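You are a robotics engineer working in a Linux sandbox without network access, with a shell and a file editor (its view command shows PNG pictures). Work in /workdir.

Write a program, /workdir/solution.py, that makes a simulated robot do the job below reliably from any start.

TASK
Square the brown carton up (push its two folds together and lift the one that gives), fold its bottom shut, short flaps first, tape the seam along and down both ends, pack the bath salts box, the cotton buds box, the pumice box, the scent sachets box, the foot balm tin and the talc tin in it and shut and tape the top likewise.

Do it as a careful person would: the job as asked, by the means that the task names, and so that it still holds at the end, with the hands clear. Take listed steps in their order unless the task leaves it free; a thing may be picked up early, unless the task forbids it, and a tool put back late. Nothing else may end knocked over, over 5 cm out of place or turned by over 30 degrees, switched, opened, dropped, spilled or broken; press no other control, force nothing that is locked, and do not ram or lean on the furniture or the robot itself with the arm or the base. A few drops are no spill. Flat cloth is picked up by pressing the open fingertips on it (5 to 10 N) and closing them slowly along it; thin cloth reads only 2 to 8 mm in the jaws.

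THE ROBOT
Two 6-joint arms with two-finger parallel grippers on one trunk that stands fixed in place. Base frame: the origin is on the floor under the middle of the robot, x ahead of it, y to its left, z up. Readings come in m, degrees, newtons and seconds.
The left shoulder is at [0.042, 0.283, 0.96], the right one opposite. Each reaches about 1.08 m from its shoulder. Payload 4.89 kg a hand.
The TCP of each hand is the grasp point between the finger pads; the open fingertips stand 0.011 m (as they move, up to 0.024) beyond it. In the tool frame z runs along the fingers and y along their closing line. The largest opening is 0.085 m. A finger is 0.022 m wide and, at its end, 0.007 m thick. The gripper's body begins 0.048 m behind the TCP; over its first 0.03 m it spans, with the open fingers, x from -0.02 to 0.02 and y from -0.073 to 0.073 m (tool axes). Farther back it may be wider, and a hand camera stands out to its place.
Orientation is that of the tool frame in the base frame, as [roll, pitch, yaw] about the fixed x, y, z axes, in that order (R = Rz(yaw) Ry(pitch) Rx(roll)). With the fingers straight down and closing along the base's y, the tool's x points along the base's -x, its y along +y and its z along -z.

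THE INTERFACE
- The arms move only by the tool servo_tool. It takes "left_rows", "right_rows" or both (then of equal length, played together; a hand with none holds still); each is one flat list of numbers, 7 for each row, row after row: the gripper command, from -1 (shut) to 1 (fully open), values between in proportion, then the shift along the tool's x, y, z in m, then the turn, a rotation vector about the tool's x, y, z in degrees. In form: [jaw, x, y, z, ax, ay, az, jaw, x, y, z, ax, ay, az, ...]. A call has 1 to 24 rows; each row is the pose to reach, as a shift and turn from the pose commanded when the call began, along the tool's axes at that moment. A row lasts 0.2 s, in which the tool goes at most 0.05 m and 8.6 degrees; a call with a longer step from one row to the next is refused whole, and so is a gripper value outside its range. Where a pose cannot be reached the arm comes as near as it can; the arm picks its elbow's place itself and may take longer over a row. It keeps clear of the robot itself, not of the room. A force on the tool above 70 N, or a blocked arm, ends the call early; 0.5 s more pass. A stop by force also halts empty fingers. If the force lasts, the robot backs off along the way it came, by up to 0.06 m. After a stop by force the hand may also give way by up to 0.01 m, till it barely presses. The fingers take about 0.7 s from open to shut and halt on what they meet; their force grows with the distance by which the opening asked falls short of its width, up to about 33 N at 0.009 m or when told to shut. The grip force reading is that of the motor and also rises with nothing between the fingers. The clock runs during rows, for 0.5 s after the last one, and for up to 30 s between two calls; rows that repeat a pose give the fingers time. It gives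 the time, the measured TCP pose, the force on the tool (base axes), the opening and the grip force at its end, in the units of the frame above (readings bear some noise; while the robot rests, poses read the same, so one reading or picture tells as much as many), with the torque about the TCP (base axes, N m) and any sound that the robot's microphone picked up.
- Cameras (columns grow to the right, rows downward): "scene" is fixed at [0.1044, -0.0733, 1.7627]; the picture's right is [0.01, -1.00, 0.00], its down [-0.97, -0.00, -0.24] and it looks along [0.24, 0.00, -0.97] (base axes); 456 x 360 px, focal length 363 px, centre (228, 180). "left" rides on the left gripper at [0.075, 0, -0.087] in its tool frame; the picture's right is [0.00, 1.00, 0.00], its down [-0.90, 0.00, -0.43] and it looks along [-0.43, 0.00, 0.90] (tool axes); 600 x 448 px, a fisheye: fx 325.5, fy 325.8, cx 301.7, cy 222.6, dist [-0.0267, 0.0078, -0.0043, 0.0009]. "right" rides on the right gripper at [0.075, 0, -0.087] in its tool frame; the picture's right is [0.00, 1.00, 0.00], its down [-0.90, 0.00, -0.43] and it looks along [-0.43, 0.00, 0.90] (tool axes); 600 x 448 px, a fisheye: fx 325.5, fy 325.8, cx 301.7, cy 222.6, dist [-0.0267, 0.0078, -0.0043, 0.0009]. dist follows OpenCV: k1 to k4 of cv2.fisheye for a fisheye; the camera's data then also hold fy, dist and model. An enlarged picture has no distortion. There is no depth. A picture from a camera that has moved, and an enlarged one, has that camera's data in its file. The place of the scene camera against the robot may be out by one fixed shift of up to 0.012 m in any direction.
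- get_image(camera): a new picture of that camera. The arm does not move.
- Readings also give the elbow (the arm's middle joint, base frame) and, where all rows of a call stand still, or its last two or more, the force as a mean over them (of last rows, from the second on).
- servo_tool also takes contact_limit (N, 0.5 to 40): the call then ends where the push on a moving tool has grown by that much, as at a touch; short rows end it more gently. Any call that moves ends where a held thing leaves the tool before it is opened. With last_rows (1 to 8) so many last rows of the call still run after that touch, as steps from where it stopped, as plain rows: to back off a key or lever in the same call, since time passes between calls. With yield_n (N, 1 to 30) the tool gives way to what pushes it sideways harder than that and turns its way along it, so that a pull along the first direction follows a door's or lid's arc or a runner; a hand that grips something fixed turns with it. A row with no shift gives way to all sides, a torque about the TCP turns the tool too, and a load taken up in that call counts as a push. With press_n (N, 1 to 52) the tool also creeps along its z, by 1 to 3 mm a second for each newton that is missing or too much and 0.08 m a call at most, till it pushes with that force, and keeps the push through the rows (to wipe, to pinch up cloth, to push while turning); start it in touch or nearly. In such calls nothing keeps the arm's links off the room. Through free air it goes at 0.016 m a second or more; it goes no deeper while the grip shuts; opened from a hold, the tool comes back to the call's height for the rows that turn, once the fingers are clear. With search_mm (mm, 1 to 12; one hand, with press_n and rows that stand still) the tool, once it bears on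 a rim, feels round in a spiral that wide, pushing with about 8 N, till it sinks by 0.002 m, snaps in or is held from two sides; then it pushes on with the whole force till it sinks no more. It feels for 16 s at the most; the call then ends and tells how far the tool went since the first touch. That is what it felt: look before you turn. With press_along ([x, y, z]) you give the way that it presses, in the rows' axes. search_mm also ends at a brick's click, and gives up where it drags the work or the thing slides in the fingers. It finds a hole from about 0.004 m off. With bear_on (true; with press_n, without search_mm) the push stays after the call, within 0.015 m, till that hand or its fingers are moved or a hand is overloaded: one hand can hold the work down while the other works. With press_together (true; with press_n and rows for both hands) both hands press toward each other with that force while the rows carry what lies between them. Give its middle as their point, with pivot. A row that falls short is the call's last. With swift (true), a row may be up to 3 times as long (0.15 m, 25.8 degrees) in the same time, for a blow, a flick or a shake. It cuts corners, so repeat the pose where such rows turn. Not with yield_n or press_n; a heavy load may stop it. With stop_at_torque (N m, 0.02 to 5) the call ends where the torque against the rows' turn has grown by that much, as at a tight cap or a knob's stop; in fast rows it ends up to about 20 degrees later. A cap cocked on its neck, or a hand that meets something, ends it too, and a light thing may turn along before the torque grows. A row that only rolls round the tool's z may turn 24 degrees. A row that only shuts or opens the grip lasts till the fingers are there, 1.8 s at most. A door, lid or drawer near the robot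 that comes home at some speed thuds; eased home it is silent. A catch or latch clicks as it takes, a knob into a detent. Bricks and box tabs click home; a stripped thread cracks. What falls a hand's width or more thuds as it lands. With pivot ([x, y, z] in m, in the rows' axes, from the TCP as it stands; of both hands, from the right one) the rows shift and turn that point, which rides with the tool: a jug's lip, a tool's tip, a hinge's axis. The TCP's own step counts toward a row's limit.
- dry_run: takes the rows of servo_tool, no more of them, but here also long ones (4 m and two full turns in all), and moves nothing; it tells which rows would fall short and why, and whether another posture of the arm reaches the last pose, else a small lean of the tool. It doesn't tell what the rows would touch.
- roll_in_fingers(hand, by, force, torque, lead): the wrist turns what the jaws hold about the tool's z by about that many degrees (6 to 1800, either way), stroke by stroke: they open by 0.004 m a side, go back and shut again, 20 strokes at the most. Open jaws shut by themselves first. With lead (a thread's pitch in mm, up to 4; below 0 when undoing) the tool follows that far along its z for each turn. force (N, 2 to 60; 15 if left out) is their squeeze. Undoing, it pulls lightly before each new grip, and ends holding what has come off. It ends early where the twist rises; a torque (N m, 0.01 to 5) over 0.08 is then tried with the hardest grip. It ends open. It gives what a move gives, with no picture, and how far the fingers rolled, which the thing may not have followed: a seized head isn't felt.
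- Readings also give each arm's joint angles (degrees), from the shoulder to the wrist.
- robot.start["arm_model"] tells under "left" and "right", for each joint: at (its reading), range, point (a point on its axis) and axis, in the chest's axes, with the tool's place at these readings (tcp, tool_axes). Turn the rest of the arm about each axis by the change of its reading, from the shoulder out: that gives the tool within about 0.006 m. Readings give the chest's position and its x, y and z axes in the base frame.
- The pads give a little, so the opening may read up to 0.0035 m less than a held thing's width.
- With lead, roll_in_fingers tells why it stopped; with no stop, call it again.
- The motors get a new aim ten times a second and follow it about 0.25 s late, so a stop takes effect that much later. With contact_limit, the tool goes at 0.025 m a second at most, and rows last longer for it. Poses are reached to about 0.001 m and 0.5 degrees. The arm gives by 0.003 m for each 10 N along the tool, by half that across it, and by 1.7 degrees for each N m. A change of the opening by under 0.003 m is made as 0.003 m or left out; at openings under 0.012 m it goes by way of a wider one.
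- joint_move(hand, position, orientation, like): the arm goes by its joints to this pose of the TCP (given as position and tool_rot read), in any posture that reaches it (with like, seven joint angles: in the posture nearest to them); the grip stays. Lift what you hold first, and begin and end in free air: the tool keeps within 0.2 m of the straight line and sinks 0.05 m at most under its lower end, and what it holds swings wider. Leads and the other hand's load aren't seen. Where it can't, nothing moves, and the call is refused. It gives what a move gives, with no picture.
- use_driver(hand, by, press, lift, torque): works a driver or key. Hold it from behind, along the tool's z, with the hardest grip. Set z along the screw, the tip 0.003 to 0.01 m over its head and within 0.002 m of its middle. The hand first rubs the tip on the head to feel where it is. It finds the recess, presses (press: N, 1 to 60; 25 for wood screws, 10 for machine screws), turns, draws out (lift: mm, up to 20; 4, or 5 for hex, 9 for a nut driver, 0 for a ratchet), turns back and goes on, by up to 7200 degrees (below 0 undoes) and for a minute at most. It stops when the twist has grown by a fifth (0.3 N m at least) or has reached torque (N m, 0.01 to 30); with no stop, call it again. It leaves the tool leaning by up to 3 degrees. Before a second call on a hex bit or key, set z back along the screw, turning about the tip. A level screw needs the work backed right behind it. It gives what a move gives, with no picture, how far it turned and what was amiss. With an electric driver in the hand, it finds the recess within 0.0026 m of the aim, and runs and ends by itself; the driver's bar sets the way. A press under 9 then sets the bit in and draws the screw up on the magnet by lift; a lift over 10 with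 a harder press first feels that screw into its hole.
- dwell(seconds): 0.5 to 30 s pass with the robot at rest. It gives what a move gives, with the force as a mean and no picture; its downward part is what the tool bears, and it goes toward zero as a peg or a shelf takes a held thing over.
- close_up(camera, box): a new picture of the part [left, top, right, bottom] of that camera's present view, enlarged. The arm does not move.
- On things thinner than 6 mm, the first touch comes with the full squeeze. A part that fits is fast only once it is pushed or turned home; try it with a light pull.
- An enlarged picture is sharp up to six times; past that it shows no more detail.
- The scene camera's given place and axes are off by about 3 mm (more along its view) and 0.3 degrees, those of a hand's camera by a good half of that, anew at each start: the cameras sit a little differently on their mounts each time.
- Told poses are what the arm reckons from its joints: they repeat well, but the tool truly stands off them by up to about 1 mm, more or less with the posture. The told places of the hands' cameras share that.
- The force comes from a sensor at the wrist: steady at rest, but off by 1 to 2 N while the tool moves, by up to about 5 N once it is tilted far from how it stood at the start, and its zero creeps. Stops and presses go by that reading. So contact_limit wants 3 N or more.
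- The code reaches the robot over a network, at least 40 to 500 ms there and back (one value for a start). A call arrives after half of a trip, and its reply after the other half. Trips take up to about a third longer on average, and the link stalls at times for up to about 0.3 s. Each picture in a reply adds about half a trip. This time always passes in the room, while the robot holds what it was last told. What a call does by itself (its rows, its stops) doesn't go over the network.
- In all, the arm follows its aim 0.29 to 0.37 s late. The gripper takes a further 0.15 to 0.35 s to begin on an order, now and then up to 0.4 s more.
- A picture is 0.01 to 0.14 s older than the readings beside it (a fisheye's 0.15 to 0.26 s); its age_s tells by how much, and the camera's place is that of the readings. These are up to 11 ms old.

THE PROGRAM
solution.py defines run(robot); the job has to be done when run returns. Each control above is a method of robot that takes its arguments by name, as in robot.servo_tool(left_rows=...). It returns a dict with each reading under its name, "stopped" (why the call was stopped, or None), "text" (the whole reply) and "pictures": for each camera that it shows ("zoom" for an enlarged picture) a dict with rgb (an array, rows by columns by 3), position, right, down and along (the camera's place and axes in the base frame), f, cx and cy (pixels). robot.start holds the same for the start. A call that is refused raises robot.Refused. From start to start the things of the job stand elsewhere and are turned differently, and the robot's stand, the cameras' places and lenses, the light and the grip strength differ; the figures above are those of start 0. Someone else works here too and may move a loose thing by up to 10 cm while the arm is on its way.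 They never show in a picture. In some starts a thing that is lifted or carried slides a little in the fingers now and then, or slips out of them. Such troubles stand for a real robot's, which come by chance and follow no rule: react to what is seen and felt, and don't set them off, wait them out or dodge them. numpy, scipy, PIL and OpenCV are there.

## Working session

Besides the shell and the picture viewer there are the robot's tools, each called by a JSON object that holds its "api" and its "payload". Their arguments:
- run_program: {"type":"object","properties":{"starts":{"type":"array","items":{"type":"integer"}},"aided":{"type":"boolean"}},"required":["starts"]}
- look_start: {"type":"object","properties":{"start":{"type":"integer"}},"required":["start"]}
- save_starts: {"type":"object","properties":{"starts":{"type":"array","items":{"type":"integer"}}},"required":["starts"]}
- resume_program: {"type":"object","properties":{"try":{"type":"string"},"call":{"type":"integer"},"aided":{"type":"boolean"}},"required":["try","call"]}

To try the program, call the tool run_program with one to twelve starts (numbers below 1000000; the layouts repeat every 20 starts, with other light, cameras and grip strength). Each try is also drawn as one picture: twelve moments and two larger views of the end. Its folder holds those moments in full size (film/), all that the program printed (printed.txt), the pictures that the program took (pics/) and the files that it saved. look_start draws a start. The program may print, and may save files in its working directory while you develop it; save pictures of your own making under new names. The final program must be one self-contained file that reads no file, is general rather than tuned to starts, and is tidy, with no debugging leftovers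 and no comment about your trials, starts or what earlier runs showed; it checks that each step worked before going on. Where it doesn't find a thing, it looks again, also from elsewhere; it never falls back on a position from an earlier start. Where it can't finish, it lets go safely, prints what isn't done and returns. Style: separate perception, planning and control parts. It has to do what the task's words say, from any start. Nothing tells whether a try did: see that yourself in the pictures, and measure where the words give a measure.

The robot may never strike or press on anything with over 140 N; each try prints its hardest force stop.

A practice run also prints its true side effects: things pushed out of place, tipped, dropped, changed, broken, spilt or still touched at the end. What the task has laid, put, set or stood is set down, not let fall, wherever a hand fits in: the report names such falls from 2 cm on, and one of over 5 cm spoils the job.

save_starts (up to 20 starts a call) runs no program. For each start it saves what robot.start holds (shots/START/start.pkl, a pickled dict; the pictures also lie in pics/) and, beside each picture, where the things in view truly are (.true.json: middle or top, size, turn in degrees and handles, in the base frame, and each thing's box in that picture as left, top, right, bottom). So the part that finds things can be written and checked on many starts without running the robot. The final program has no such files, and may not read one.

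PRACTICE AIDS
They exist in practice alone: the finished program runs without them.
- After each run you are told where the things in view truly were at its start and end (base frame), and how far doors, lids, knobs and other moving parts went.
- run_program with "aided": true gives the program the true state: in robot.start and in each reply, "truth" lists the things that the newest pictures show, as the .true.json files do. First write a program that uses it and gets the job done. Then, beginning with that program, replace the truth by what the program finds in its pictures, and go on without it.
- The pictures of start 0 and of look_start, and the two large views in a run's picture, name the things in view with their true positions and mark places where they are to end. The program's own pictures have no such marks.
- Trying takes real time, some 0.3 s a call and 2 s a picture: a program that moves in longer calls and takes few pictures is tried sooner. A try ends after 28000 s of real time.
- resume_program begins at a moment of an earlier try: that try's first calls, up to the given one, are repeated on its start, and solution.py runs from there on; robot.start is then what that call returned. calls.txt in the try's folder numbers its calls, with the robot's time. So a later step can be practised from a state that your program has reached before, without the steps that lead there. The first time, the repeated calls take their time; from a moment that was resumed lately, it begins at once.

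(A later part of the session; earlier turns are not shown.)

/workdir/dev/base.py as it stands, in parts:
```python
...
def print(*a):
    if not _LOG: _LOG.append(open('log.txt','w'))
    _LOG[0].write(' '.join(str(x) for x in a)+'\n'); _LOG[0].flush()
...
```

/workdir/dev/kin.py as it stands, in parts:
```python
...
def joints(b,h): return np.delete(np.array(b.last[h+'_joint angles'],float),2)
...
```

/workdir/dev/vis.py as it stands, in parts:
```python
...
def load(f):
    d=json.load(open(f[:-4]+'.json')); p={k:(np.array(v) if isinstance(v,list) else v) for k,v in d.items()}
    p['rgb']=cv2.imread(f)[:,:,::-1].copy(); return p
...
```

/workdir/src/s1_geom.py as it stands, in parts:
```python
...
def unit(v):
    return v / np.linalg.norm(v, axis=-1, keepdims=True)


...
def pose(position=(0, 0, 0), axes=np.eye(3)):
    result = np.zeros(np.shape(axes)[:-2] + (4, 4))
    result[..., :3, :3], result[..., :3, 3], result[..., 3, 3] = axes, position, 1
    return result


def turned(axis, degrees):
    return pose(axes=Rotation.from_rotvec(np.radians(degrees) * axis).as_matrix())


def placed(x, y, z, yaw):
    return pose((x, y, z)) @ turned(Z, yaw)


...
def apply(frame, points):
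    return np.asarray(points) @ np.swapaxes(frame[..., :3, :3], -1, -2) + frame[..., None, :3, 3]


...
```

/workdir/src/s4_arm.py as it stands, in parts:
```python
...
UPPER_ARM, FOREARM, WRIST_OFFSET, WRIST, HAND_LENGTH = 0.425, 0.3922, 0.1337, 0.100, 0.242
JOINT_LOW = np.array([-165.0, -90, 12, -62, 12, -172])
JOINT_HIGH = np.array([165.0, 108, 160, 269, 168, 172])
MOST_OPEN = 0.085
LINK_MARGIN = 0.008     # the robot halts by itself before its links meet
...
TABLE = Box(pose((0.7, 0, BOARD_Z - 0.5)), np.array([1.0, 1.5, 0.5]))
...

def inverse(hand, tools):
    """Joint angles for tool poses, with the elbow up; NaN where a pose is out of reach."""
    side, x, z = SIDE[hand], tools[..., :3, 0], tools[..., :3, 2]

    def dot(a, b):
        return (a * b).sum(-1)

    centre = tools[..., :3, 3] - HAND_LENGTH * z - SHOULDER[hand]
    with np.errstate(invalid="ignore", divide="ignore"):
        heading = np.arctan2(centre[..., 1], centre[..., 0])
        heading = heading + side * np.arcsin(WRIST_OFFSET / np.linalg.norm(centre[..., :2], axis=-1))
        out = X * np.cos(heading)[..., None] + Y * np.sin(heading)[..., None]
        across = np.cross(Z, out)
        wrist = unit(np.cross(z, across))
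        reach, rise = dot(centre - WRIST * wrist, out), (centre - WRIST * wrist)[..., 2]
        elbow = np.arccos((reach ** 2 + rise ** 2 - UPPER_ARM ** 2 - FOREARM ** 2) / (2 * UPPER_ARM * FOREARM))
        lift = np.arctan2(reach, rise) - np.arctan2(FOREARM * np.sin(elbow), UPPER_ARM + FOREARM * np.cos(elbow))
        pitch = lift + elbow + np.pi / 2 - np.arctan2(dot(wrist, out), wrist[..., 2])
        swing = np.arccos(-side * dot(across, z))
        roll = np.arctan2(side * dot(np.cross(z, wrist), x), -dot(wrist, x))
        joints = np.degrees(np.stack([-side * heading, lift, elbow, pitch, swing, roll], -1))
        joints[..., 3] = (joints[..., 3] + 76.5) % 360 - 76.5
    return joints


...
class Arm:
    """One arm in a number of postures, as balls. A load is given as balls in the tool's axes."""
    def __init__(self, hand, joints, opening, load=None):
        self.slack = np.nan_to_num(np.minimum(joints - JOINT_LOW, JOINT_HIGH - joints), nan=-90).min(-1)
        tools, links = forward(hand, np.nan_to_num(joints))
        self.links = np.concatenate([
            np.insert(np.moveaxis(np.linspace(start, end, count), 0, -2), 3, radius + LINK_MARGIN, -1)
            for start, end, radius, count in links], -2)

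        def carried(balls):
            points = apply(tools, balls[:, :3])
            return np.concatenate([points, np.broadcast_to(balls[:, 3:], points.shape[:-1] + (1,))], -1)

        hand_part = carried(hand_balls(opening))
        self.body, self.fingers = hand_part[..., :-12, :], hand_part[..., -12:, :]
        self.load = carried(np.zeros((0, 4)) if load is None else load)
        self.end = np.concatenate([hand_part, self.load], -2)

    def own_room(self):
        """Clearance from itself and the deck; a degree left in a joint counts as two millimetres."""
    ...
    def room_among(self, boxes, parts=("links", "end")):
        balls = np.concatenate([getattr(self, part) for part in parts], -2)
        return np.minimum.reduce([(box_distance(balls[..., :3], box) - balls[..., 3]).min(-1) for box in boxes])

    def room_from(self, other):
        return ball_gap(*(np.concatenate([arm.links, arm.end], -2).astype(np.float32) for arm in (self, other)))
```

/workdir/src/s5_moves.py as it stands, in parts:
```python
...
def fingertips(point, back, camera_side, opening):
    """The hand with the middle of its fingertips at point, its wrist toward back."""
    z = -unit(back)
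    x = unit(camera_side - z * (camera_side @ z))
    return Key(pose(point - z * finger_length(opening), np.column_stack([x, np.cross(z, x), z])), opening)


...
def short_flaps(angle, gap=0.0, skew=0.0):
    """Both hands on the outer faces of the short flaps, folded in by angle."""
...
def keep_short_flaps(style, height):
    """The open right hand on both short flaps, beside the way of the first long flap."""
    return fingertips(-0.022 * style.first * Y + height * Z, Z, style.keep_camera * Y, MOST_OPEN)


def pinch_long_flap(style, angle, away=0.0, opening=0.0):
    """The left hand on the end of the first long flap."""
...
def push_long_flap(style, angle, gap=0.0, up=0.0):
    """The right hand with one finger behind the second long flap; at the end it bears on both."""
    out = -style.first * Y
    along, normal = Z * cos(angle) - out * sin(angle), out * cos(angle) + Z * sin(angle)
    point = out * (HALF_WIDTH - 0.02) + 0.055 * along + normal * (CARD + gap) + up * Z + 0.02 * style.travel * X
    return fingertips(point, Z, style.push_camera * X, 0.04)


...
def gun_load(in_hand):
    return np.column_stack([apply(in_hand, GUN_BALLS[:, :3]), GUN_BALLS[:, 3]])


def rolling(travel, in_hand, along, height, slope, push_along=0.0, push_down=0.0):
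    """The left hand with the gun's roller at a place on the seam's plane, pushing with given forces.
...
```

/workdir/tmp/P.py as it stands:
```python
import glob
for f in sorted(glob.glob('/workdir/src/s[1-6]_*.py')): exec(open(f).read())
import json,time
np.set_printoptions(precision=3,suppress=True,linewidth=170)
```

View /workdir/tmp/m.png

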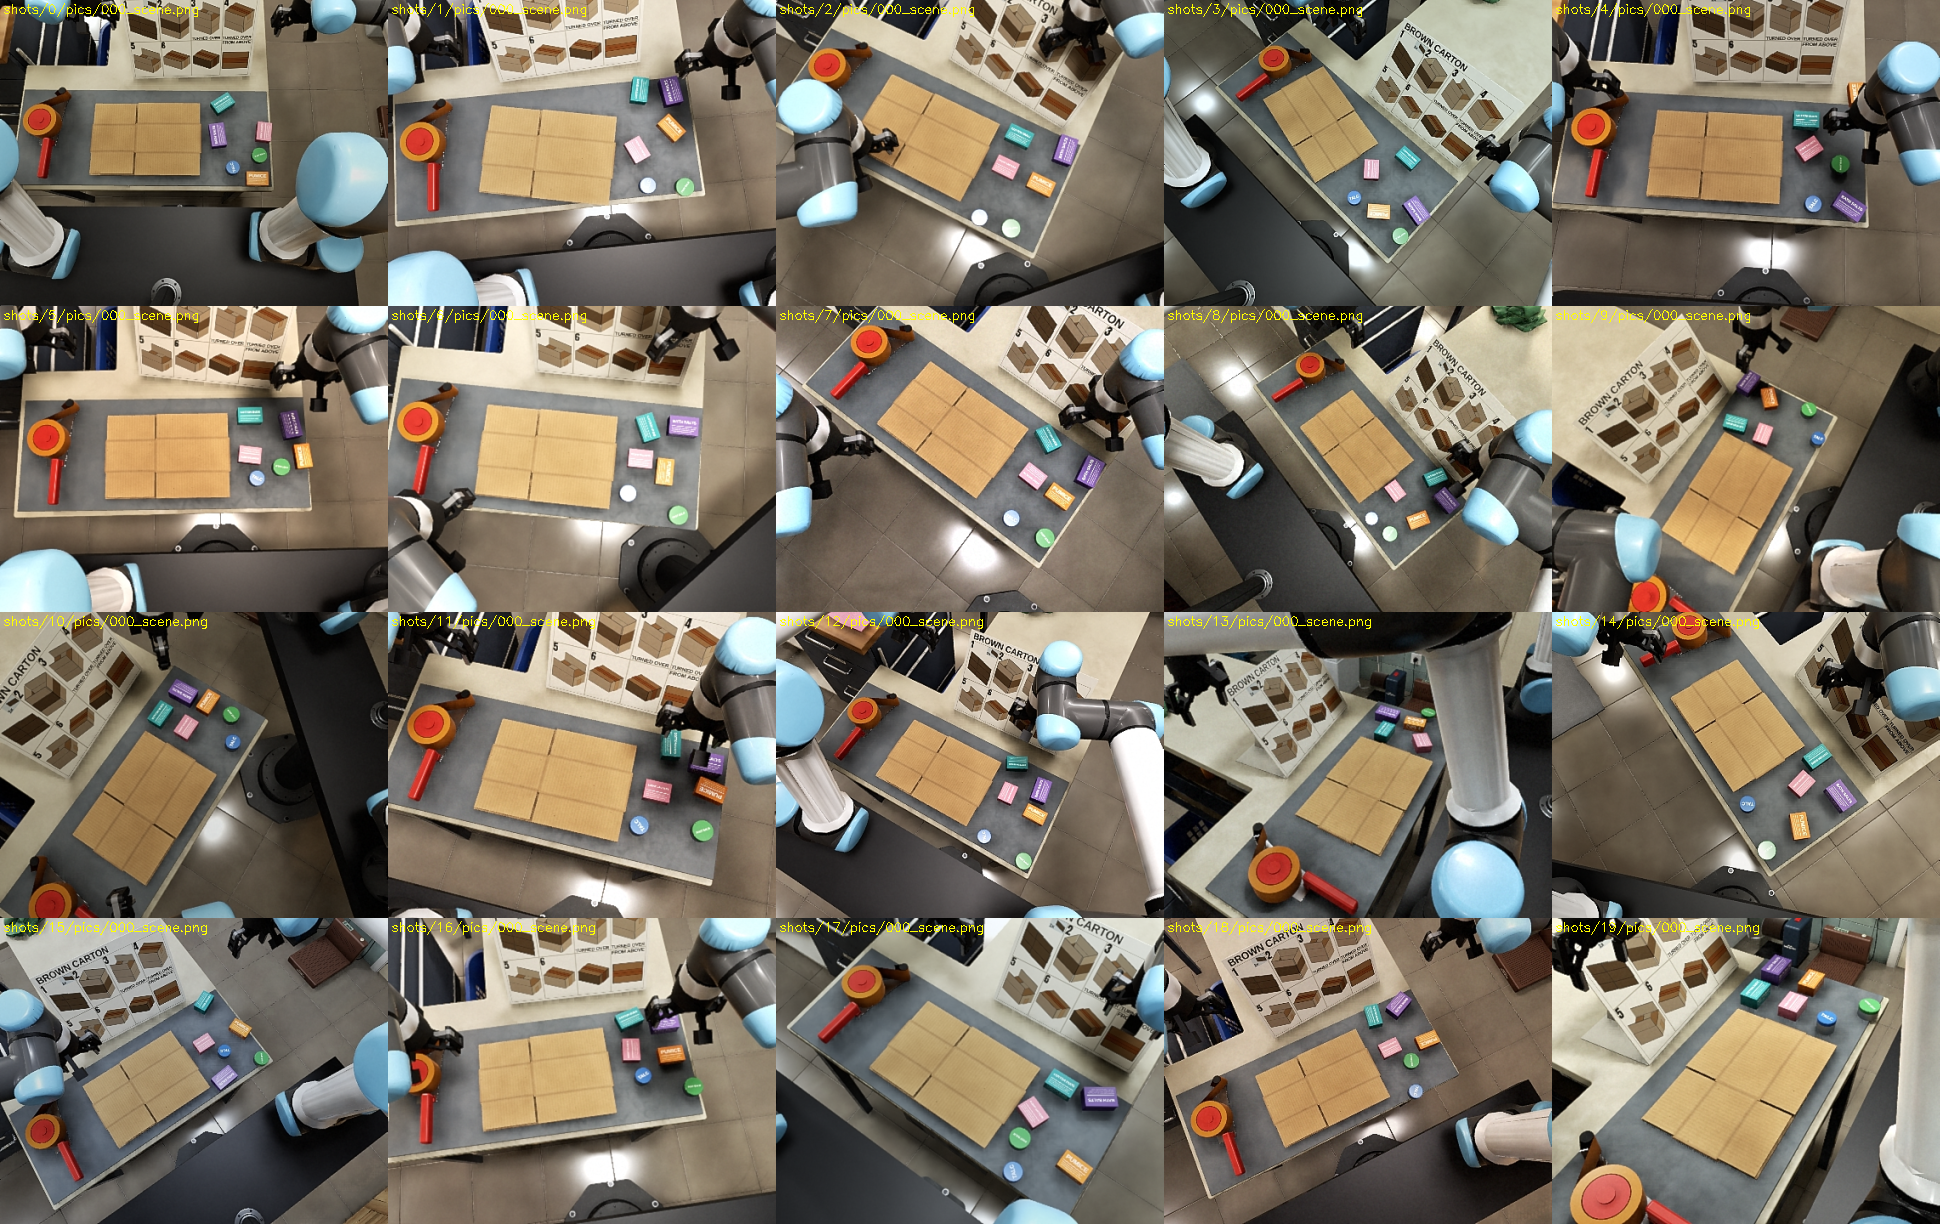

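```bash
cd /workdir && python3 - <<'E'
import pickle,json,numpy as np
s=pickle.load(open('shots/0/start.pkl','rb'))
print([k for k in s])
for h in ('left','right'):
    m=s['arm_model'][h]
    print(h, json.dumps(m)[:1500])
L=json.load(open('tmp/layouts.json'))
for k,v in L.items():
    g=lambda n:(np.round(v[n].get('centre') or v[n].get('top'),3).tolist(),v[n].get('yaw')) if n in v else None
    print(k,g('packing board'),g('carton leaflet'),g('red tape gun'))
E
cat dev/kin.py | head -40
```

```text
['stopped', 'text', 'time_s', 'left_position', 'left_tool_rot', 'left_ft_force', 'left_wrist_torque', 'left_opening', 'left_grasp_force', 'left_joint angles', 'left_elbow', 'right_position', 'right_tool_rot', 'right_ft_force', 'right_wrist_torque', 'right_opening', 'right_grasp_force', 'right_joint angles', 'right_elbow', 'chest position', 'chest axes', 'pictures', 'arm_model']
left {"at": [7.62, 22.0, 0.0, 87.14, 109.1, 90.28, 8.0], "range": [[-170.0, 170.0], [-95.0, 112.0], [0.0, 0.0], [2.0, 164.0], [-66.0, 273.0], [-170.0, 170.0], [-175.0, 175.0]], "point": [[0.06, 0.42, 0.0], [0.0417, 0.2832, 0.0], [0.0417, 0.2832, 0.0], [0.2169, 0.3919, 0.3941], [0.5839, 0.3428, 0.2656], [0.5671, 0.2169, 0.2656], [0.6662, 0.2042, 0.1655]], "axis": [[0.0, 0.0, -1.0], [0.1326, 0.9912, 0.0], [0.0, 0.0, 0.0], [0.1326, 0.9912, 0.0], [-0.1326, -0.9912, 0.0], [0.9912, -0.1326, -0.0006], [-0.0001, -0.0049, 1.0]], "slides": [false, false, false, false, false, false, false], "tcp": [0.6662, 0.2049, 0.0235], "tool_axes": [[-1.0, -0.0065, -0.0001], [-0.0065, 1.0, 0.0049], [0.0001, 0.0049, -1.0]]}
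right {"at": [-6.49, 10.98, 0.0, 96.59, 107.55, 90.14, -6.45], "range": [[-170.0, 170.0], [-95.0, 112.0], [0.0, 0.0], [2.0, 164.0], [-66.0, 273.0], [-170.0, 170.0], [-175.0, 175.0]], "point": [[0.06, -0.42, 0.0], [0.0756, -0.2829, 0.0], [0.0756, -0.2829, 0.0], [0.1412, -0.4222, 0.4172], [0.5125, -0.4645, 0.2989], [0.5269, -0.3383, 0.2989], [0.6262, -0.3498, 0.1989]], "axis": [[0.0, 0.0, 1.0], [0.1131, 0.9936, 0.0], [0.0, 0.0, 0.0], [0.1131, 0.9936, 0.0], [-0.1131, -0.9936, 0.0], [-0.9936, 0.1131, 0.0002], [-0.0005, -0.0024, -1.0]], "slides": [false, false, false, false, false, false, false], "tcp": [0.6261, -0.3502, 0.0568], "tool_axes": [[-1.0, 0.0007, 0.0005], [0.0007, 1.0, -0.0024], [-0.0005, -0.0024, -1.0]]}
0 ([0.405, 0.095, 0.744], -90.0) ([0.724, -0.064, 0.873], -88.0) ([0.406, 0.422, 0.777], -2.0)
1 ([0.455, 0.195, 0.744], -90.0) ([0.768, 0.107, 0.873], -87.0) ([0.457, 0.522, 0.777], -2.0)
2 ([0.672, 0.099, 0.744], -135.0) ([0.769, -0.246, 0.873], -142.0) None
3 ([0.455, 0.195, 0.744], -90.0) ([0.751, -0.001, 0.873], -88.0) ([0.457, 0.522, 0.777], -2.0)
4 None None ([0.557, 0.522, 0.777], -2.0)
5 None ([0.771, 0.047, 0.873], -97.0) ([0.458, 0.516, 0.777], -2.0)
6 ([0.663, 0.101, 0.744], -136.0) ([0.776, -0.24, 0.873], -136.0) None
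7 None ([0.898, -0.279, 0.873], -136.0) None
8 ([0.455, 0.195, 0.744], -90.0) ([0.745, 0.04, 0.873], -92.0) ([0.457, 0.522, 0.777], -2.0)
9 None ([0.763, 0.105, 0.873], -97.0) ([0.457, 0.572, 0.777], -2.0)
10 None ([0.794, -0.25, 0.873], -132.0) None
11 None None ([0.503, 0.514, 0.777], -2.0)
12 None ([0.736, 0.058, 0.873], -88.0) ([0.407, 0.522, 0.777], -2.0)
13 None ([0.727, 0.012, 0.873], -85.0) ([0.39, 0.465, 0.777], -2.0)
14 ([0.672, 0.099, 0.744], -135.0) ([0.775, -0.267, 0.873], -137.0) ([0.904, 0.329, 0.777], -47.0)
15 ([0.455, 0.045, 0.744], -90.0) None None
16 ([0.555, 0.195, 0.744], -90.0) None ([0.557, 0.522, 0.777], -2.0)
17 ([0.442, 0.087, 0.744], -90.0) ([0.775, -0.09, 0.873], -88.0) ([0.445, 0.414, 0.777], -2.0)
18 ([0.444, 0.04, 0.744], -90.0) ([0.767, -0.093, 0.873], -85.0) ([0.447, 0.367, 0.777], -2.0)
19 ([0.405, 0.095, 0.744], -90.0) ([0.708, -0.06, 0.873], -87.0) None
SIDE={'left':1.0,'right':-1.0}
Q_LOW=np.array([-170,-95,2,-66,-170,-175.]); Q_HIGH=np.array([170,112,164,273,170,175.])
UPPER,FORE,OFFSET,WRIST,HAND=0.425,0.3922,0.1337,0.100,0.242
def shoulder(h): return np.array([0.06,0.42*SIDE[h],0.96])
def fk(h,q):
    s=SIDE[h]; q1,q2,q4,q5,q6,q7=np.radians(q); psi=-s*q1
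    r=np.array([np.cos(psi),np.sin(psi),0]); n=np.array([-r[1],r[0],0]); d=lambda a:r*np.sin(a)+Z*np.cos(a)
    S=shoulder(h); E=S+UPPER*d(q2); W1=E+FORE*d(q2+q4); W2=W1-s*OFFSET*n; a=d(q2+q4-q5+np.pi/2); W3=W2+WRIST*a
    z=-s*n*np.cos(q6)+np.cross(n,a)*np.sin(q6); x=-a*np.cos(q7)+s*np.cross(z,a)*np.sin(q7)
    return W3+HAND*z,np.column_stack([x,np.cross(z,x),z]),dict(S=S-s*0.138*n,E0=E-s*0.138*n,E=E,W1=W1,W2=W2,W3=W3)
def ik(h,p,R,flip=1):
    s=SIDE[h]; z=R[:,2]; w=p-HAND*z-shoulder(h); rho=np.hypot(w[0],w[1])
    if rho<OFFSET+1e-3: return None
    psi=np.arctan2(w[1],w[0])+s*np.arcsin(OFFSET/rho)
    r=np.array([np.cos(psi),np.sin(psi),0]); n=np.array([-r[1],r[0],0])
    q6=flip*np.arccos(np.clip(-s*n@z,-1,1)); a=np.cross(z,n); a=flip*a/(np.linalg.norm(a)+1e-12)
    v=w-WRIST*a; vr,vz=v@r,v[2]; c=(vr*vr+vz*vz-UPPER**2-FORE**2)/(2*UPPER*FORE)
    if abs(c)>1: return None
    q4=np.arccos(c); q2=np.arctan2(vr,vz)-np.arctan2(FORE*np.sin(q4),UPPER+FORE*c)
    q5=q2+q4+np.pi/2-np.arctan2(a@r,a[2]); q7=np.arctan2(s*np.cross(z,a)@R[:,0],-a@R[:,0])
    q=np.degrees([-s*psi,q2,q4,q5,q6,q7]); q[3]=(q[3]+76.5)%360-76.5
    return q
def joints(b,h): return np.delete(np.array(b.last[h+'_joint angles'],float),2)
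def jpath(b,h,way,step=0.045,turn=8.0):
    q0=ik(h,*b.cmd[h]); j=b.jaw[h]; out=[]
    for w in way:
        j=w[2] if len(w)>2 else j; q1=ik(h,w[0],w[1]); n=1
        while True:
            P=[fk(h,q0+(q1-q0)*k/n)[:2] for k in range(n+1)]
            if all(np.linalg.norm(a[0]-c[0])<step and ang(a[1],c[1])<turn for a,c in zip(P[:-1],P[1:])): break
            n+=1
        out+=[(p,R,j) for p,R in P[1:]]; q0=q1
    return out
def capsules(h,q,opening=0.06):
    s=SIDE[h]; p,R,P=fk(h,q); n=unit(P['E0']-P['E']); u=unit(P['E']-shoulder(h)); f=unit(P['W1']-P['E']); a=unit(P['W3']-P['W2']); z=R[:,2]
    S=P['S']; E=P['E']+0.007*n; W1=P['W1']+0.007*n; T=lambda *v:p+R@np.array(v,float); y=opening/2+0.008
    return [('sh',S-0.1*n,S+0.02*n,0.06),('upper',S,S+0.4*u,0.05),('elbow',E+0.02*n,E+0.14*n,0.055),('fore',E+0.01*f,E+0.39*f,0.038),
      ('w1',W1-0.02*n,W1+0.12*n,0.04),('w2',P['W2']-0.01*a,P['W2']+0.11*a,0.04),('w3',P['W3']-0.02*z,P['W3']+0.06*z,0.04),('base',T(0,0,-0.18),T(0,0,-0.1),0.04),
      ('block',T(-0.04,0,-0.098),T(0,0,-0.098),0.022),('knuckle',T(0,-0.053,-0.065),T(0,0.053,-0.065),0.022),('cam',T(0.06,0,-0.11),T(0.075,0,-0.1),0.025),('f1',T(0,y,0.01),T(0,y+0.01,-0.05),0.011),('f2',T(0,-y,0.01),T(0,-y-0.01,-0.05),0.011)]
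def capdist(A,B):
```

```bash
cd /workdir && python3 - <<'E'
import re
s=open('src/s4_arm.py').read()
s=s.replace("JOINT_LOW = np.array([-165.0, -90, 12, -62, 12, -172])","JOINT_LOW = np.array([-165.0, -90, 12, -62, -168, -172])")
s=s.replace('''def inverse(hand, tools):
    """Joint angles for tool poses, with the elbow up; NaN where a pose is out of reach."""''','''def inverse(hand, tools, bend=1):
    """Joint angles for tool poses, with the elbow up and the wrist bent either way; NaN if out of reach."""''')
s=s.replace("wrist = unit(np.cross(z, across))","wrist = bend * unit(np.cross(z, across))")
s=s.replace("swing = np.arccos(-side * dot(across, z))","swing = bend * np.arccos(-side * dot(across, z))")
s=s.replace("""        self.slack = np.nan_to_num(np.minimum(joints - JOINT_LOW, JOINT_HIGH - joints), nan=-90).min(-1)
""","""        slack = np.minimum(joints - JOINT_LOW, JOINT_HIGH - joints).min(-1)
        self.slack = np.nan_to_num(np.minimum(slack, np.abs(joints[..., 4]) - LEAST_SWING), nan=-90)
""")
s=s.replace("MOST_OPEN = 0.085","LEAST_SWING = 10        # nearer to zero the wrist locks\nMOST_OPEN = 0.085")
open('src/s4_arm.py','w').write(s)
E
cat > tmp/ex4.py <<'E'
exec(open('tmp/P.py').read())
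import sys
def leaf(B):
    return [Box(B@pose((0.2425,-0.155,0.8725))@turned(Y,27)@pose((0.04,0,0)),np.array([0.04,0.3,0.149])),Box(B@pose((0.38,-0.155,0.87)),np.array([0.07,0.3,0.135]))]
def inhand(lam,cam):
    back=Z*cos(lam)-X*sin(lam); z=-back; x=cam*(X*cos(lam)+Z*sin(lam))
    return np.linalg.inv(pose(GUN_GRIP,np.column_stack([x,np.cross(z,x),z])))
BOARDS=[(0.405,0.095,-90),(0.405,0.195,-90),(0.455,0.245,-90),(0.555,0.195,-90),(0.444,0.04,-90),(0.672,0.099,-135),(0.815,0.1,-135)]
def cands(B,z,yaws):
    cand=[]
    for x,y,yaw in product((-0.08,-0.04,0,0.04,0.08),(-0.1,-0.05,0,0.05,0.1,0.15),yaws):
        f=placed(x,y,z,yaw); c=apply(f,[[sx*0.113,sy*0.078,0] for sx in(1,-1) for sy in (1,-1)])
        if np.abs(c[:,0]).max()<0.168 and c[:,1].max()<0.25 and c[:,1].min()>(-0.19): cand.append((x,y,yaw,B@f))
    return cand
def arms(F,h,keys,boxes,load=None,bend=1):
    A=[];out=np.full(len(F),0.2);prev=None
    for k in keys:
        q=inverse(h,F@k.tool,bend); a=Arm(h,q,k.opening,load); A.append(a)
        out=np.minimum.reduce([out,a.own_room(),a.room_among(boxes),a.room_among([TABLE],('links','body'))])
        if prev is not None: out[np.abs(q-prev).max(-1)>150]=-0.2
        prev=q
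    return A,out
def gunkeys(IH,s0=50,s1=150):
    G=lambda *a:rolling(1,IH,*a)
    return [G(-WALL_AT-0.02,-LEG,s0),G(-WALL_AT,0,s0),G(-0.108,TOP_AT,75),G(HAND_OVER,TOP_AT,75)],[G(0.03,TOP_AT,75),G(TOP_END,TOP_AT,75),G(0.119,TOP_AT,115),G(WALL_AT,-0.008,s1),G(WALL_AT,-LEG,s1),G(WALL_AT+0.05,0.04,s1-10)]
if __name__=='__main__':
  yaws=list(range(-120,136,15))
  print(' '*14+''.join('%5d'%y for y in yaws))
  for b in [BOARDS[i] for i in eval(sys.argv[1])]:
    B=placed(b[0],b[1],0,b[2]+90); boxes=leaf(B); print(b)
    for lam,cam,bend in product((0,25,45),(1,-1),(1,-1)):
        if lam==45 and cam==-1: continue
        IH=inhand(lam,cam); L=gun_load(IH); r=[]
        for top in (0,1):
            z=BOARD_Z+(ON_BOTTOM if top else ON_FLAPS)+HALF_HEIGHT; cand=cands(B,z,[y-b[2]-90 for y in yaws]); F=np.array([c[3] for c in cand])
            a,c=gunkeys(IH); o=arms(F,'left',a+c,boxes,L,bend)[1]; yy=np.array([c[2]+b[2]+90 for c in cand])
            r.append([o[yy==y].max() for y in yaws])
        r=np.minimum(*r)
        if r.max()>0.005: print('  l%2d c%2d b%2d  '%(lam,cam,bend)+''.join('%5d'%(v*1e3) if v>0 else '    .' for v in r))
E
(python3 tmp/ex4.py "[0,1,2,3]" > tmp/o1.txt & python3 tmp/ex4.py "[4,5,6]" > tmp/o2.txt; wait); cat tmp/o1.txt tmp/o2.txt
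```

```text
               -120 -105  -90  -75  -60  -45  -30  -15    0   15   30   45   60   75   90  105  120  135
(0.405, 0.095, -90)
  l 0 c-1 b 1      .   22   16    .    .    .    .    .    .    .    .    .    .    .    .    .    .    .
  l 0 c-1 b-1      .    .    .    .    .    .    .    .    .    .    .    3   41   13    8    .    .    .
  l25 c 1 b 1      .    .    .    .    .    .    .    .    .    .    .    3    8    7    .    .    .    .
  l25 c-1 b 1     41   34   33    .    .    .    .    .    .    .    .    3    .    .    .    .    .    .
  l25 c-1 b-1      .    .    .    .    .    .    .    .    .    .    .    3   12    4    .    .    .    .
  l45 c 1 b 1      .    .    .    .    .    .    .    .    .    .    .    3   34   32   22    .    .    .
(0.405, 0.195, -90)
  l 0 c-1 b 1      .   18   25    .    .    .    .    .    .    .    .    .    .    .    .    .    .    .
  l 0 c-1 b-1      .    .    .    .    .    .    .    .    .    .    .    0   18   12    9    .    .    .
  l25 c 1 b 1      .    .    .    .    .    .    .    .    .    .    .    3    5    4    2    .    .    .
  l25 c-1 b 1     36   48   60    .    .    .    .    .    .    .    .    3    .    .    .    .    .    .
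  l45 c 1 b 1      .    .    .    .    .    .    .    .    .    .    .    3   34   32   31   16    .    .
(0.455, 0.245, -90)
  l 0 c-1 b 1      .    4   25    .    .    .    .    .    .    .    .    .    .    .    .    .    .    .
  l 0 c-1 b-1      .    .    .    .    .    .    .    .    .    .    .    .   17   30   29    .    .    .
  l25 c 1 b 1      .    .    .    .    .    .    .    .    .    .    .    3    8    7    6    4    .    .
  l25 c-1 b 1     28   44   53    .    .    .    .    .    .    .    .    3    8    2    .    .    .    .
  l25 c-1 b-1      .    .    .    .    .    .    .    .    .    .    .    .    .    4    8    .    .    .
  l45 c 1 b 1      .    .    .    .    .    .    .    .    .    .    .   26   35   34   34   26    .    .
(0.555, 0.195, -90)
  l 0 c 1 b 1      .    .    .    .    .    .    .    .    .    .    .    .    8    8    .    .    .    .
  l 0 c-1 b 1      .    .    7    .    .    .    .    .    .    .    .    .    .    .    .    .    .    .
  l 0 c-1 b-1      .    .    .    .    .    .    .    .    .    .    .   19   43   62   58   19    1    .
  l25 c 1 b 1      .    .    .    .    .    .    .    .    .    .    .   12    9   15   12    8    .    .
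  l25 c-1 b 1     11    7    .    .    .    .    .    .    .    .    .   12    8    2    .    .    .    .
  l25 c-1 b-1      .    .    .    .    .    .    .    .    .    .    .    .    9   23   29    3    .    .
  l45 c 1 b 1      .    .    .    .    .    .    .    .    .    .    .   40   37   34   31   21    .    .
               -120 -105  -90  -75  -60  -45  -30  -15    0   15   30   45   60   75   90  105  120  135
(0.444, 0.04, -90)
  l 0 c-1 b-1      .    .    .    .    .    .    .    .    .    .    0   35   51   31   29    5    .    .
  l25 c 1 b 1      .    .    .    .    .    .    .    .    .    .    0   11   11    8    5    .    .    .
  l25 c-1 b 1      .    .    .    .    .    .    .    .    .    .    0    8    .    .    .    .    .    .
  l25 c-1 b-1      .    .    .    .    .    .    .    .    .    .    .   11   27   15    .    .    .    .
  l45 c 1 b 1      .    .    .    .    .    .    .    .    .    .    0   34   34   29   15    .    .    .
(0.672, 0.099, -135)
  l 0 c 1 b 1      .    .    .    .    .    .    .    .    .    .    5    8    8    8    .    .    .    .
  l 0 c-1 b-1      .    .    .    .    .    .    .    .    .    .   23   52   65   72    .    .    .    .
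  l25 c 1 b 1      .    .    .    .    .    .    .    .    .    8   10   15   29   28    .    .    .    .
  l25 c-1 b 1      .    .    .    .    .    .    .    .    .    8   10    5    .    .    .    .    .    .
  l25 c-1 b-1      .    .    .    .    .    .    .    .    .    .    .    .   29   37    .    .    .    .
  l45 c 1 b 1      .    .    .    .    .    .    .    .    .    .   23   36   24   25    .    .    .    .
(0.815, 0.1, -135)
  l 0 c 1 b 1      .    .    .    .    .    .    .    .    .    .    .    8    8    8    .    .    .    .
  l 0 c-1 b-1      .    .    .    .    .    .    .    .    .    .    .   40   72   72    .    .    .    .
  l25 c 1 b 1      .    .    .    .    .    .    .    .    .    .    .   14   35   39    .    .    .    .
  l25 c-1 b 1      .    .    .    .    .    .    .    .    .    .    .    5    .    .    .    .    .    .
  l25 c-1 b-1      .    .    .    .    .    .    .    .    .    .    .    .   22   44    .    .    .    .
  l45 c 1 b 1      .    .    .    .    .    .    .    .    .    .    .   22   22   30    .    .    .    .
```

```bash
cd /workdir && cat > tmp/ex5.py <<'E'
exec(open('tmp/ex4.py').read().split("if __name__")[0])
def hold(al,hd,ln,cm,op=0.04):
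    out=X*cos(hd)+Y*sin(hd); back,side=Z*cos(ln)+out*sin(ln),out*cos(ln)-Z*sin(ln)
    return fingertips(al*X+(CARD+0.011*sin(ln))*Z,back,cm*side,op)
yaws=[45,60,75,90,105]
for b in [BOARDS[i] for i in eval(sys.argv[1])]:
  B=placed(b[0],b[1],0,b[2]+90); boxes=leaf(B); print(b)
  for lam,cam,bend in ((0,-1,-1),(45,1,1)):
    IH=inhand(lam,cam); L=gun_load(IH)
    for top in (0,1):
        z=BOARD_Z+(ON_BOTTOM if top else ON_FLAPS)+HALF_HEIGHT; cand=cands(B,z,[y-b[2]-90 for y in yaws]); F=np.array([c[3] for c in cand])
        a,c=gunkeys(IH); o=arms(F,'left',a+c,boxes,L,bend)[1]; keep=o>0.005
        if not keep.any(): print('  none'); continue
        F=F[keep]; o=o[keep]; cand=[x for x,k in zip(cand,keep) if k]; yy=np.array([x[2]+b[2]+90 for x in cand])
        GA=arms(F,'left',a,boxes,L,bend)[0]; res={}
        for al,hd,ln,cm,bd in product((0.01,0.06),(0,-45,45,180,-135,135),(0,20,40,60),(1,-1),(1,-1)):
            if ln==0 and hd not in(0,): continue
            (H,),r=arms(F,'right',[hold(al,hd,ln,cm)],boxes,None,bd); r=np.minimum(r,o)
            if r.max()<0.005: continue
            for g in (GA[0],GA[1],GA[3]): r=np.minimum(r,g.room_from(H))
            res[al,hd,ln,cm,bd]=r
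        best=sorted(res,key=lambda k:-res[k].max())[:4]
        print('  l%d top%d '%(lam,top)+' | '.join('%s %d@%s'%(str(k).replace(' ',''),res[k].max()*1e3,(cand[res[k].argmax()][:2]+(int(yy[res[k].argmax()]),))) for k in best)); sys.stdout.flush()
E
(python3 tmp/ex5.py "[0,1,2,3]" > tmp/o1.txt & python3 tmp/ex5.py "[4,5,6]" > tmp/o2.txt; wait); cat tmp/o1.txt tmp/o2.txt
```

```text
(0.405, 0.095, -90)
  l0 top0 (0.06,-45,20,-1,1) 35@(0, -0.05, 60) | (0.06,-45,20,1,1) 30@(0.04, 0, 60) | (0.01,0,20,-1,1) 27@(0, -0.05, 45) | (0.06,0,0,-1,1) 27@(0, -0.05, 45)
  l0 top1 (0.06,-45,20,-1,1) 41@(0.04, -0.05, 60) | (0.06,-45,20,1,1) 30@(0.04, 0, 60) | (0.01,0,20,-1,1) 28@(0, -0.05, 60) | (0.06,0,20,-1,1) 28@(0, -0.05, 60)
  l45 top0 (0.01,0,20,-1,1) 35@(0, 0, 45) | (0.06,-45,20,1,1) 35@(0, 0, 45) | (0.06,-45,20,-1,1) 35@(0, 0, 45) | (0.06,45,20,1,1) 34@(0, 0.05, 45)
  l45 top1 (0.01,-45,20,1,1) 20@(0, 0.1, 60) | (0.01,-45,20,-1,1) 20@(0, 0.1, 60) | (0.06,-135,40,1,-1) 18@(-0.04, 0.05, 60) | (0.06,-135,40,-1,-1) 18@(-0.04, 0.05, 60)
(0.405, 0.195, -90)
  l0 top0 (0.01,-45,20,1,1) 18@(0.04, -0.05, 60) | (0.01,-45,20,-1,1) 18@(0.04, -0.05, 60) | (0.06,-45,20,1,1) 18@(0.04, -0.05, 60) | (0.06,-45,20,-1,1) 18@(0.04, -0.05, 60)
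  l0 top1 (0.01,0,20,-1,1) 18@(0.04, -0.05, 60) | (0.01,-45,20,1,1) 18@(0.04, -0.05, 60) | (0.01,-45,20,-1,1) 18@(0.04, -0.05, 60) | (0.01,-45,40,1,1) 18@(0.04, -0.05, 60)
  l45 top0 (0.01,0,20,-1,1) 35@(0, -0.05, 45) | (0.06,-45,20,1,1) 35@(0, -0.05, 45) | (0.06,-45,20,-1,1) 35@(0, -0.05, 45) | (0.06,45,20,1,1) 34@(0, -0.05, 45)
  l45 top1 (0.01,-45,20,1,1) 22@(0.04, 0.05, 60) | (0.01,-45,20,-1,1) 22@(0.04, 0.05, 60) | (0.06,-135,40,1,-1) 18@(-0.04, -0.05, 60) | (0.06,-135,40,-1,-1) 18@(-0.04, -0.05, 60)
(0.455, 0.245, -90)
  l0 top0 (0.01,-45,20,1,1) 17@(0.04, -0.05, 60) | (0.01,-45,20,-1,1) 17@(0.04, -0.05, 60) | (0.06,0,0,1,1) 10@(0.04, -0.05, 60) | (0.06,0,0,-1,1) 10@(0.04, -0.05, 60)
  l0 top1 (0.01,-45,20,1,1) 17@(0.04, -0.05, 60) | (0.01,-45,20,-1,1) 17@(0.04, -0.05, 60) | (0.06,-45,20,1,1) 16@(0.04, -0.05, 60) | (0.06,-45,20,-1,1) 16@(0.04, -0.05, 60)
  l45 top0 (0.01,0,20,-1,1) 34@(0, -0.05, 45) | (0.01,-45,20,1,1) 22@(0, -0.05, 45) | (0.01,-45,20,-1,1) 22@(0, -0.05, 45) | (0.06,-45,20,1,1) 20@(0, -0.05, 45)
  l45 top1 (0.01,0,20,-1,1) 26@(0, -0.05, 45) | (0.06,-45,20,1,1) 26@(0, -0.05, 45) | (0.06,-45,20,-1,1) 26@(0, -0.05, 45) | (0.06,45,20,1,1) 26@(0, -0.05, 45)
(0.555, 0.195, -90)
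  l0 top0 (0.01,-45,20,1,1) 22@(-0.04, -0.05, 60) | (0.01,-45,20,-1,1) 22@(-0.04, -0.05, 60) | (0.06,0,0,-1,1) 19@(0, -0.05, 45) | (0.06,-135,40,1,1) 19@(0, -0.05, 45)
  l0 top1 (0.06,-45,20,1,1) 28@(-0.04, -0.05, 60) | (0.06,-45,20,-1,1) 28@(-0.04, -0.05, 60) | (0.01,-45,20,-1,1) 22@(0.04, -0.05, 60) | (0.01,-45,20,1,1) 22@(-0.04, -0.05, 60)
  l45 top0 (0.01,-45,20,1,1) 22@(0, -0.05, 45) | (0.01,-45,20,-1,1) 22@(0, -0.05, 45) | (0.01,45,60,1,1) 21@(0.04, 0.1, 105) | (0.01,45,60,-1,1) 21@(0.04, 0.1, 105)
  l45 top1 (0.01,-45,20,1,1) 22@(0, -0.05, 45) | (0.01,-45,20,-1,1) 22@(0, -0.05, 45) | (0.06,-135,40,1,1) 19@(0, -0.05, 45) | (0.06,-135,40,-1,1) 19@(0, -0.05, 45)
(0.444, 0.04, -90)
  l0 top0 (0.01,0,20,-1,1) 38@(0, -0.05, 45) | (0.06,-45,20,1,1) 35@(0, -0.05, 45) | (0.06,-45,20,-1,1) 35@(0, -0.05, 45) | (0.06,0,20,-1,1) 33@(0, 0, 45)
  l0 top1 (0.06,-45,20,-1,1) 41@(0, 0, 60) | (0.01,0,20,-1,1) 35@(0, -0.05, 45) | (0.01,0,40,-1,1) 35@(0, -0.05, 45) | (0.06,0,20,-1,1) 35@(0, -0.05, 45)
  l45 top0 (0.01,0,20,-1,1) 34@(0, 0.05, 45) | (0.06,-45,20,1,1) 34@(0, 0.05, 45) | (0.06,-45,20,-1,1) 34@(0, 0.05, 45) | (0.01,-45,40,1,1) 24@(0, 0.1, 45)
  l45 top1 (0.01,0,20,-1,1) 34@(0, 0.05, 45) | (0.06,0,20,-1,1) 34@(0, 0.05, 45) | (0.06,-45,20,1,1) 34@(0, 0.05, 45) | (0.06,-45,20,-1,1) 34@(0, 0.05, 45)
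(0.672, 0.099, -135)
  l0 top0 (0.06,0,0,-1,1) 26@(-0.08, -0.05, 45) | (0.01,-45,20,1,1) 22@(-0.08, -0.05, 45) | (0.01,-45,20,-1,1) 22@(-0.08, -0.05, 45) | (0.06,-135,40,1,1) 19@(-0.08, 0.05, 45)
  l0 top1 (0.06,-45,20,1,1) 27@(-0.04, -0.05, 45) | (0.06,-45,20,-1,1) 27@(-0.04, -0.05, 45) | (0.01,0,20,-1,1) 26@(-0.08, -0.05, 45) | (0.06,0,0,-1,1) 26@(-0.08, -0.05, 45)
  l45 top0 (0.06,-135,40,1,1) 19@(-0.08, 0.1, 45) | (0.06,-135,40,-1,1) 19@(-0.08, 0.1, 45) | (0.01,-45,20,1,1) 7@(-0.08, -0.05, 45) | (0.01,-45,20,-1,1) 7@(-0.08, -0.05, 45)
  l45 top1 (0.01,-45,20,1,1) 22@(-0.08, -0.05, 45) | (0.01,-45,20,-1,1) 22@(-0.08, -0.05, 45) | (0.06,-135,40,1,1) 19@(-0.08, 0.1, 45) | (0.06,-135,40,-1,1) 19@(-0.08, 0.1, 45)
(0.815, 0.1, -135)
  l0 top0 (0.06,-135,40,1,1) 11@(-0.08, 0, 45) | (0.06,-135,40,-1,1) 11@(-0.08, 0, 45) | (0.06,-135,60,1,1) 2@(-0.04, -0.05, 45) | (0.06,-135,60,-1,1) 2@(-0.04, -0.05, 45)
  l0 top1 (0.06,-135,40,1,1) 11@(-0.08, 0, 45) | (0.06,-135,40,-1,1) 11@(-0.08, 0, 45) | (0.06,-135,60,1,1) 2@(-0.04, -0.05, 45) | (0.06,-135,60,-1,1) 2@(-0.04, -0.05, 45)
  l45 top0 (0.06,-135,40,1,1) 11@(-0.08, -0.05, 45) | (0.06,-135,40,-1,1) 11@(-0.08, -0.05, 45) | (0.06,-135,60,1,1) 2@(-0.08, -0.05, 45) | (0.06,-135,60,-1,1) 2@(-0.08, -0.05, 45)
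  l45 top1 (0.06,-135,40,1,1) 11@(-0.08, -0.05, 45) | (0.06,-135,40,-1,1) 11@(-0.08, -0.05, 45) | (0.06,-135,60,1,1) 2@(-0.04, -0.05, 45) | (0.06,-135,60,-1,1) 2@(-0.04, -0.05, 45)
```

```bash
cd /workdir && cat > tmp/ex6.py <<'E'
exec(open('tmp/ex4.py').read().split("if __name__")[0])
def hold(al,hd,ln,cm,op=0.08,ac=0,up=0):
    out=X*cos(hd)+Y*sin(hd); back,side=Z*cos(ln)+out*sin(ln),out*cos(ln)-Z*sin(ln)
    return fingertips(al*X+ac*Y+(CARD+up+0.011*sin(ln))*Z,back,cm*side,op)
def duo(F,L,R,boxes,load=None,bl=1,br=1):
    a,ra=arms(F,'left',L,boxes,load,bl); b,rb=arms(F,'right',R,boxes,None,br); r=np.minimum(ra,rb)
    if r.max()>0:
        for x,y in zip(a,b): r=np.minimum(r,x.room_from(y))
    return r
def best(d,i): 
    k=max(d,key=lambda k:d[k][i]); return d[k][i],k
yaws=[40,50,60,70,80,90]
lam=float(sys.argv[2])
for b in [BOARDS[i] for i in eval(sys.argv[1])]:
  B=placed(b[0],b[1],0,b[2]+90); print(b)
  for cam,bend in ((-1,-1),):
    IH=inhand(lam,cam); L=gun_load(IH)
    for top in (0,1):
        nog=leaf(B)+([] if top else [Box(B@pose((0,-0.315,0.767)),np.array([0.17,0.115,0.019]))]); boxes=nog+[Box(B@pose((0,0.327,0.777)),GUN_HALF)]
        z=BOARD_Z+(ON_BOTTOM if top else ON_FLAPS)+HALF_HEIGHT; cand=cands(B,z,[y-b[2]-90 for y in yaws]); F=np.array([c[3] for c in cand])
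        a,c=gunkeys(IH); o=arms(F,'left',a+c,nog,L,bend)[1]; keep=o>0.005
        if not keep.any(): print('  none'); continue
        F=F[keep]; o=o[keep]; cand=[x for x,k in zip(cand,keep) if k]; yy=np.array([x[2]+b[2]+90 for x in cand])
        GA=arms(F,'left',a,nog,L,bend)[0]; GC=arms(F,'left',c,nog,L,bend)[0]; H={}; D={}
        for al,hd,ln,cm,bd in product((0.05,),(0,-30,-60,-120,-135,-150),(0,20,35,50),(1,-1),(1,-1)):
            if ln==0 and hd not in(0,): continue
            (h,),r=arms(F,'right',[hold(al,hd,ln,cm)],nog,None,bd)
            if r.max()<0.005: continue
            for g in (GA[0],GA[1],GA[3]): r=np.minimum(r,g.room_from(h))
            H[al,hd,ln,cm,bd]=r
        for al,hd,ln,cm,bd in product((-0.04,0.03),(-60,-90,-120,-150),(35,50,65),(1,-1),(1,-1)):
            (h,),r=arms(F,'right',[hold(al,hd,ln,cm,0.021,-0.055)],nog,None,bd)
            if r.max()<0.005: continue
            for g in (GA[3],GC[0],GC[1],GC[4]): r=np.minimum(r,g.room_from(h))
            D[al,hd,ln,cm,bd]=r
        A={}; C={}
        for e in (0,180):
            Fe=F@turned(Z,e); ks=[short_flaps(0,0.02),short_flaps(60),short_flaps(125)]
            A[e]=duo(Fe,[k[0] for k in ks],[k[1] for k in ks],boxes)
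            for f,bl in product((1,-1),(1,-1)):
                s=Closing(f,1,1,0); pin=[pinch_long_flap(s,0,0.06),pinch_long_flap(s,0),pinch_long_flap(s,70),pinch_long_flap(s,70)]
                if arms(Fe,'left',pin,boxes,None,bl)[1].max()<0.003: continue
                k=np.maximum(*[duo(Fe,pin,[keep_short_flaps(s._replace(keep_camera=k),h) for h in(0.1,0,0,0.1)],boxes,None,bl) for k in(1,-1)])
                p=np.maximum(*[duo(Fe,[pinch_long_flap(s,70)]*2+[pinch_long_flap(s,70,0.07)],[push_long_flap(s._replace(push_camera=p),*x) for x in((0,0.015),(70,),(90,))],boxes,None,bl) for p in(1,-1)])
                C[e,f,bl]=np.minimum(k,p)
        res=[]
        for i,c in enumerate(cand):
            g=[best(d,i) if d else (-1,0) for d in (H,D,A,C)]; res.append((min(o[i],g[0][0],g[1][0]),min(g[2][0],g[3][0]),c[:2],yy[i],o[i],g))
        fmt=lambda r:'%s %d solo %d '%(r[2],r[3],r[4]*1e3)+' '.join('%s %d %s'%(n,v*1e3,str(k).replace(' ','')) for n,(v,k) in zip('HDAC',r[5]))
        print('  top%d n=%d tape '%(top,sum(r[0]>0.01 for r in res))+fmt(max(res,key=lambda r:r[0]))); print('       n=%d all  '%sum(min(r[:2])>0.01 for r in res)+fmt(max(res,key=lambda r:min(r[:2])))); sys.stdout.flush()
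E
(python3 tmp/ex6.py "[0,1,2,3]" 0 > tmp/o1.txt & python3 tmp/ex6.py "[4,5,6]" 0 > tmp/o2.txt; wait); cat tmp/o1.txt tmp/o2.txt
```

```text
(0.405, 0.095, -90)
  top0 n=14 tape (0, -0.05) 50 solo 33 H 46 (0.05,-30,20,-1,1) D 26 (-0.04,-60,50,1,1) A 46 180 C -24 (180,1,-1)
       n=9 all  (0.04, 0) 60 solo 33 H 41 (0.05,-60,20,1,1) D 26 (-0.04,-60,50,-1,1) A 62 180 C 25 (180,-1,1)
  top1 n=13 tape (0, -0.05) 60 solo 28 H 46 (0.05,-30,20,-1,1) D 26 (-0.04,-60,50,-1,1) A 33 180 C -16 (180,-1,1)
       n=7 all  (0, 0) 60 solo 24 H 49 (0.05,-30,20,-1,1) D 26 (-0.04,-60,50,-1,1) A 43 180 C 26 (180,-1,1)
(0.405, 0.195, -90)
  top0 n=3 tape (0.04, -0.05) 60 solo 18 H 41 (0.05,-60,20,1,1) D 26 (-0.04,-60,50,-1,1) A 73 180 C 2 (180,1,-1)
       n=2 all  (0.04, -0.05) 70 solo 24 H 18 (0.05,-60,20,1,1) D 26 (-0.04,-60,50,-1,1) A 72 180 C 30 (180,-1,1)
  top1 n=3 tape (0.04, -0.05) 70 solo 23 H 30 (0.05,-60,35,1,1) D 21 (-0.04,-90,35,1,1) A 63 180 C 13 (180,-1,1)
       n=2 all  (0.04, -0.05) 70 solo 23 H 30 (0.05,-60,35,1,1) D 21 (-0.04,-90,35,1,1) A 63 180 C 13 (180,-1,1)
(0.455, 0.245, -90)
  top0 n=2 tape (0, -0.05) 70 solo 13 H 21 (0.05,-60,20,1,1) D 22 (-0.04,-90,50,1,1) A 73 180 C 23 (180,-1,1)
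       n=1 all  (0, -0.05) 70 solo 13 H 21 (0.05,-60,20,1,1) D 22 (-0.04,-90,50,1,1) A 73 180 C 23 (180,-1,1)
  top1 n=3 tape (0.04, -0.05) 70 solo 26 H 17 (0.05,-60,20,1,1) D 21 (-0.04,-90,35,1,1) A 76 180 C 13 (180,-1,1)
       n=2 all  (0, -0.05) 70 solo 13 H 28 (0.05,-60,20,1,1) D 22 (-0.04,-90,50,1,1) A 64 180 C 23 (180,-1,1)
(0.555, 0.195, -90)
  top0 n=5 tape (-0.04, -0.05) 60 solo 32 H 39 (0.05,-60,20,1,1) D 24 (-0.04,-90,65,1,1) A 83 180 C 25 (180,-1,1)
       n=2 all  (-0.04, -0.05) 60 solo 32 H 39 (0.05,-60,20,1,1) D 24 (-0.04,-90,65,1,1) A 83 180 C 25 (180,-1,1)
  top1 n=9 tape (-0.04, -0.05) 60 solo 32 H 41 (0.05,-60,20,1,1) D 26 (-0.04,-60,50,-1,1) A 75 180 C 8 (180,-1,1)
       n=3 all  (-0.04, 0) 60 solo 20 H 41 (0.05,-60,20,1,1) D 24 (-0.04,-90,65,1,1) A 73 180 C 21 (180,-1,1)
(0.444, 0.04, -90)
  top0 n=21 tape (0, -0.05) 40 solo 39 H 42 (0.05,0,20,-1,1) D 28 (-0.04,-60,65,-1,1) A 42 180 C -26 (0,1,1)
       n=14 all  (-0.04, 0) 60 solo 35 H 41 (0.05,-60,20,1,1) D 26 (-0.04,-60,50,-1,1) A 46 180 C 35 (180,-1,1)
  top1 n=26 tape (0, 0) 50 solo 39 H 62 (0.05,-30,20,-1,1) D 26 (-0.04,-60,50,-1,1) A 37 180 C -22 (180,-1,1)
       n=17 all  (-0.04, 0) 60 solo 27 H 46 (0.05,-30,20,-1,1) D 26 (-0.04,-60,50,-1,1) A 31 180 C 35 (180,-1,1)
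(0.672, 0.099, -135)
  top0 n=16 tape (-0.04, -0.05) 40 solo 26 H 28 (0.05,-60,20,1,1) D 26 (-0.04,-60,50,1,1) A 63 180 C 8 (0,1,1)
       n=6 all  (-0.04, 0) 40 solo 22 H 18 (0.05,0,0,-1,1) D 22 (-0.04,-90,50,1,1) A 58 180 C 19 (0,1,1)
  top1 n=22 tape (-0.08, -0.05) 50 solo 33 H 41 (0.05,-60,20,1,1) D 26 (-0.04,-60,50,1,1) A 73 180 C -20 (0,1,1)
       n=8 all  (0, 0) 40 solo 28 H 16 (0.05,0,0,-1,1) D 21 (-0.04,-90,35,1,1) A 62 180 C 16 (0,1,1)
(0.815, 0.1, -135)
  top0 n=0 tape (-0.08, -0.05) 40 solo 27 H 8 (0.05,-120,35,1,1) D 22 (-0.04,-90,50,1,1) A -14 180 C -24 (0,1,1)
       n=0 all  (-0.08, -0.05) 50 solo 43 H 8 (0.05,-120,35,1,1) D 16 (-0.04,-120,65,1,1) A 44 180 C -20 (0,-1,1)
  top1 n=0 tape (-0.08, -0.05) 40 solo 27 H 8 (0.05,-120,35,1,1) D 22 (-0.04,-90,50,1,1) A 31 180 C 16 (0,1,1)
       n=0 all  (-0.08, -0.05) 40 solo 27 H 8 (0.05,-120,35,1,1) D 22 (-0.04,-90,50,1,1) A 31 180 C 16 (0,1,1)
```

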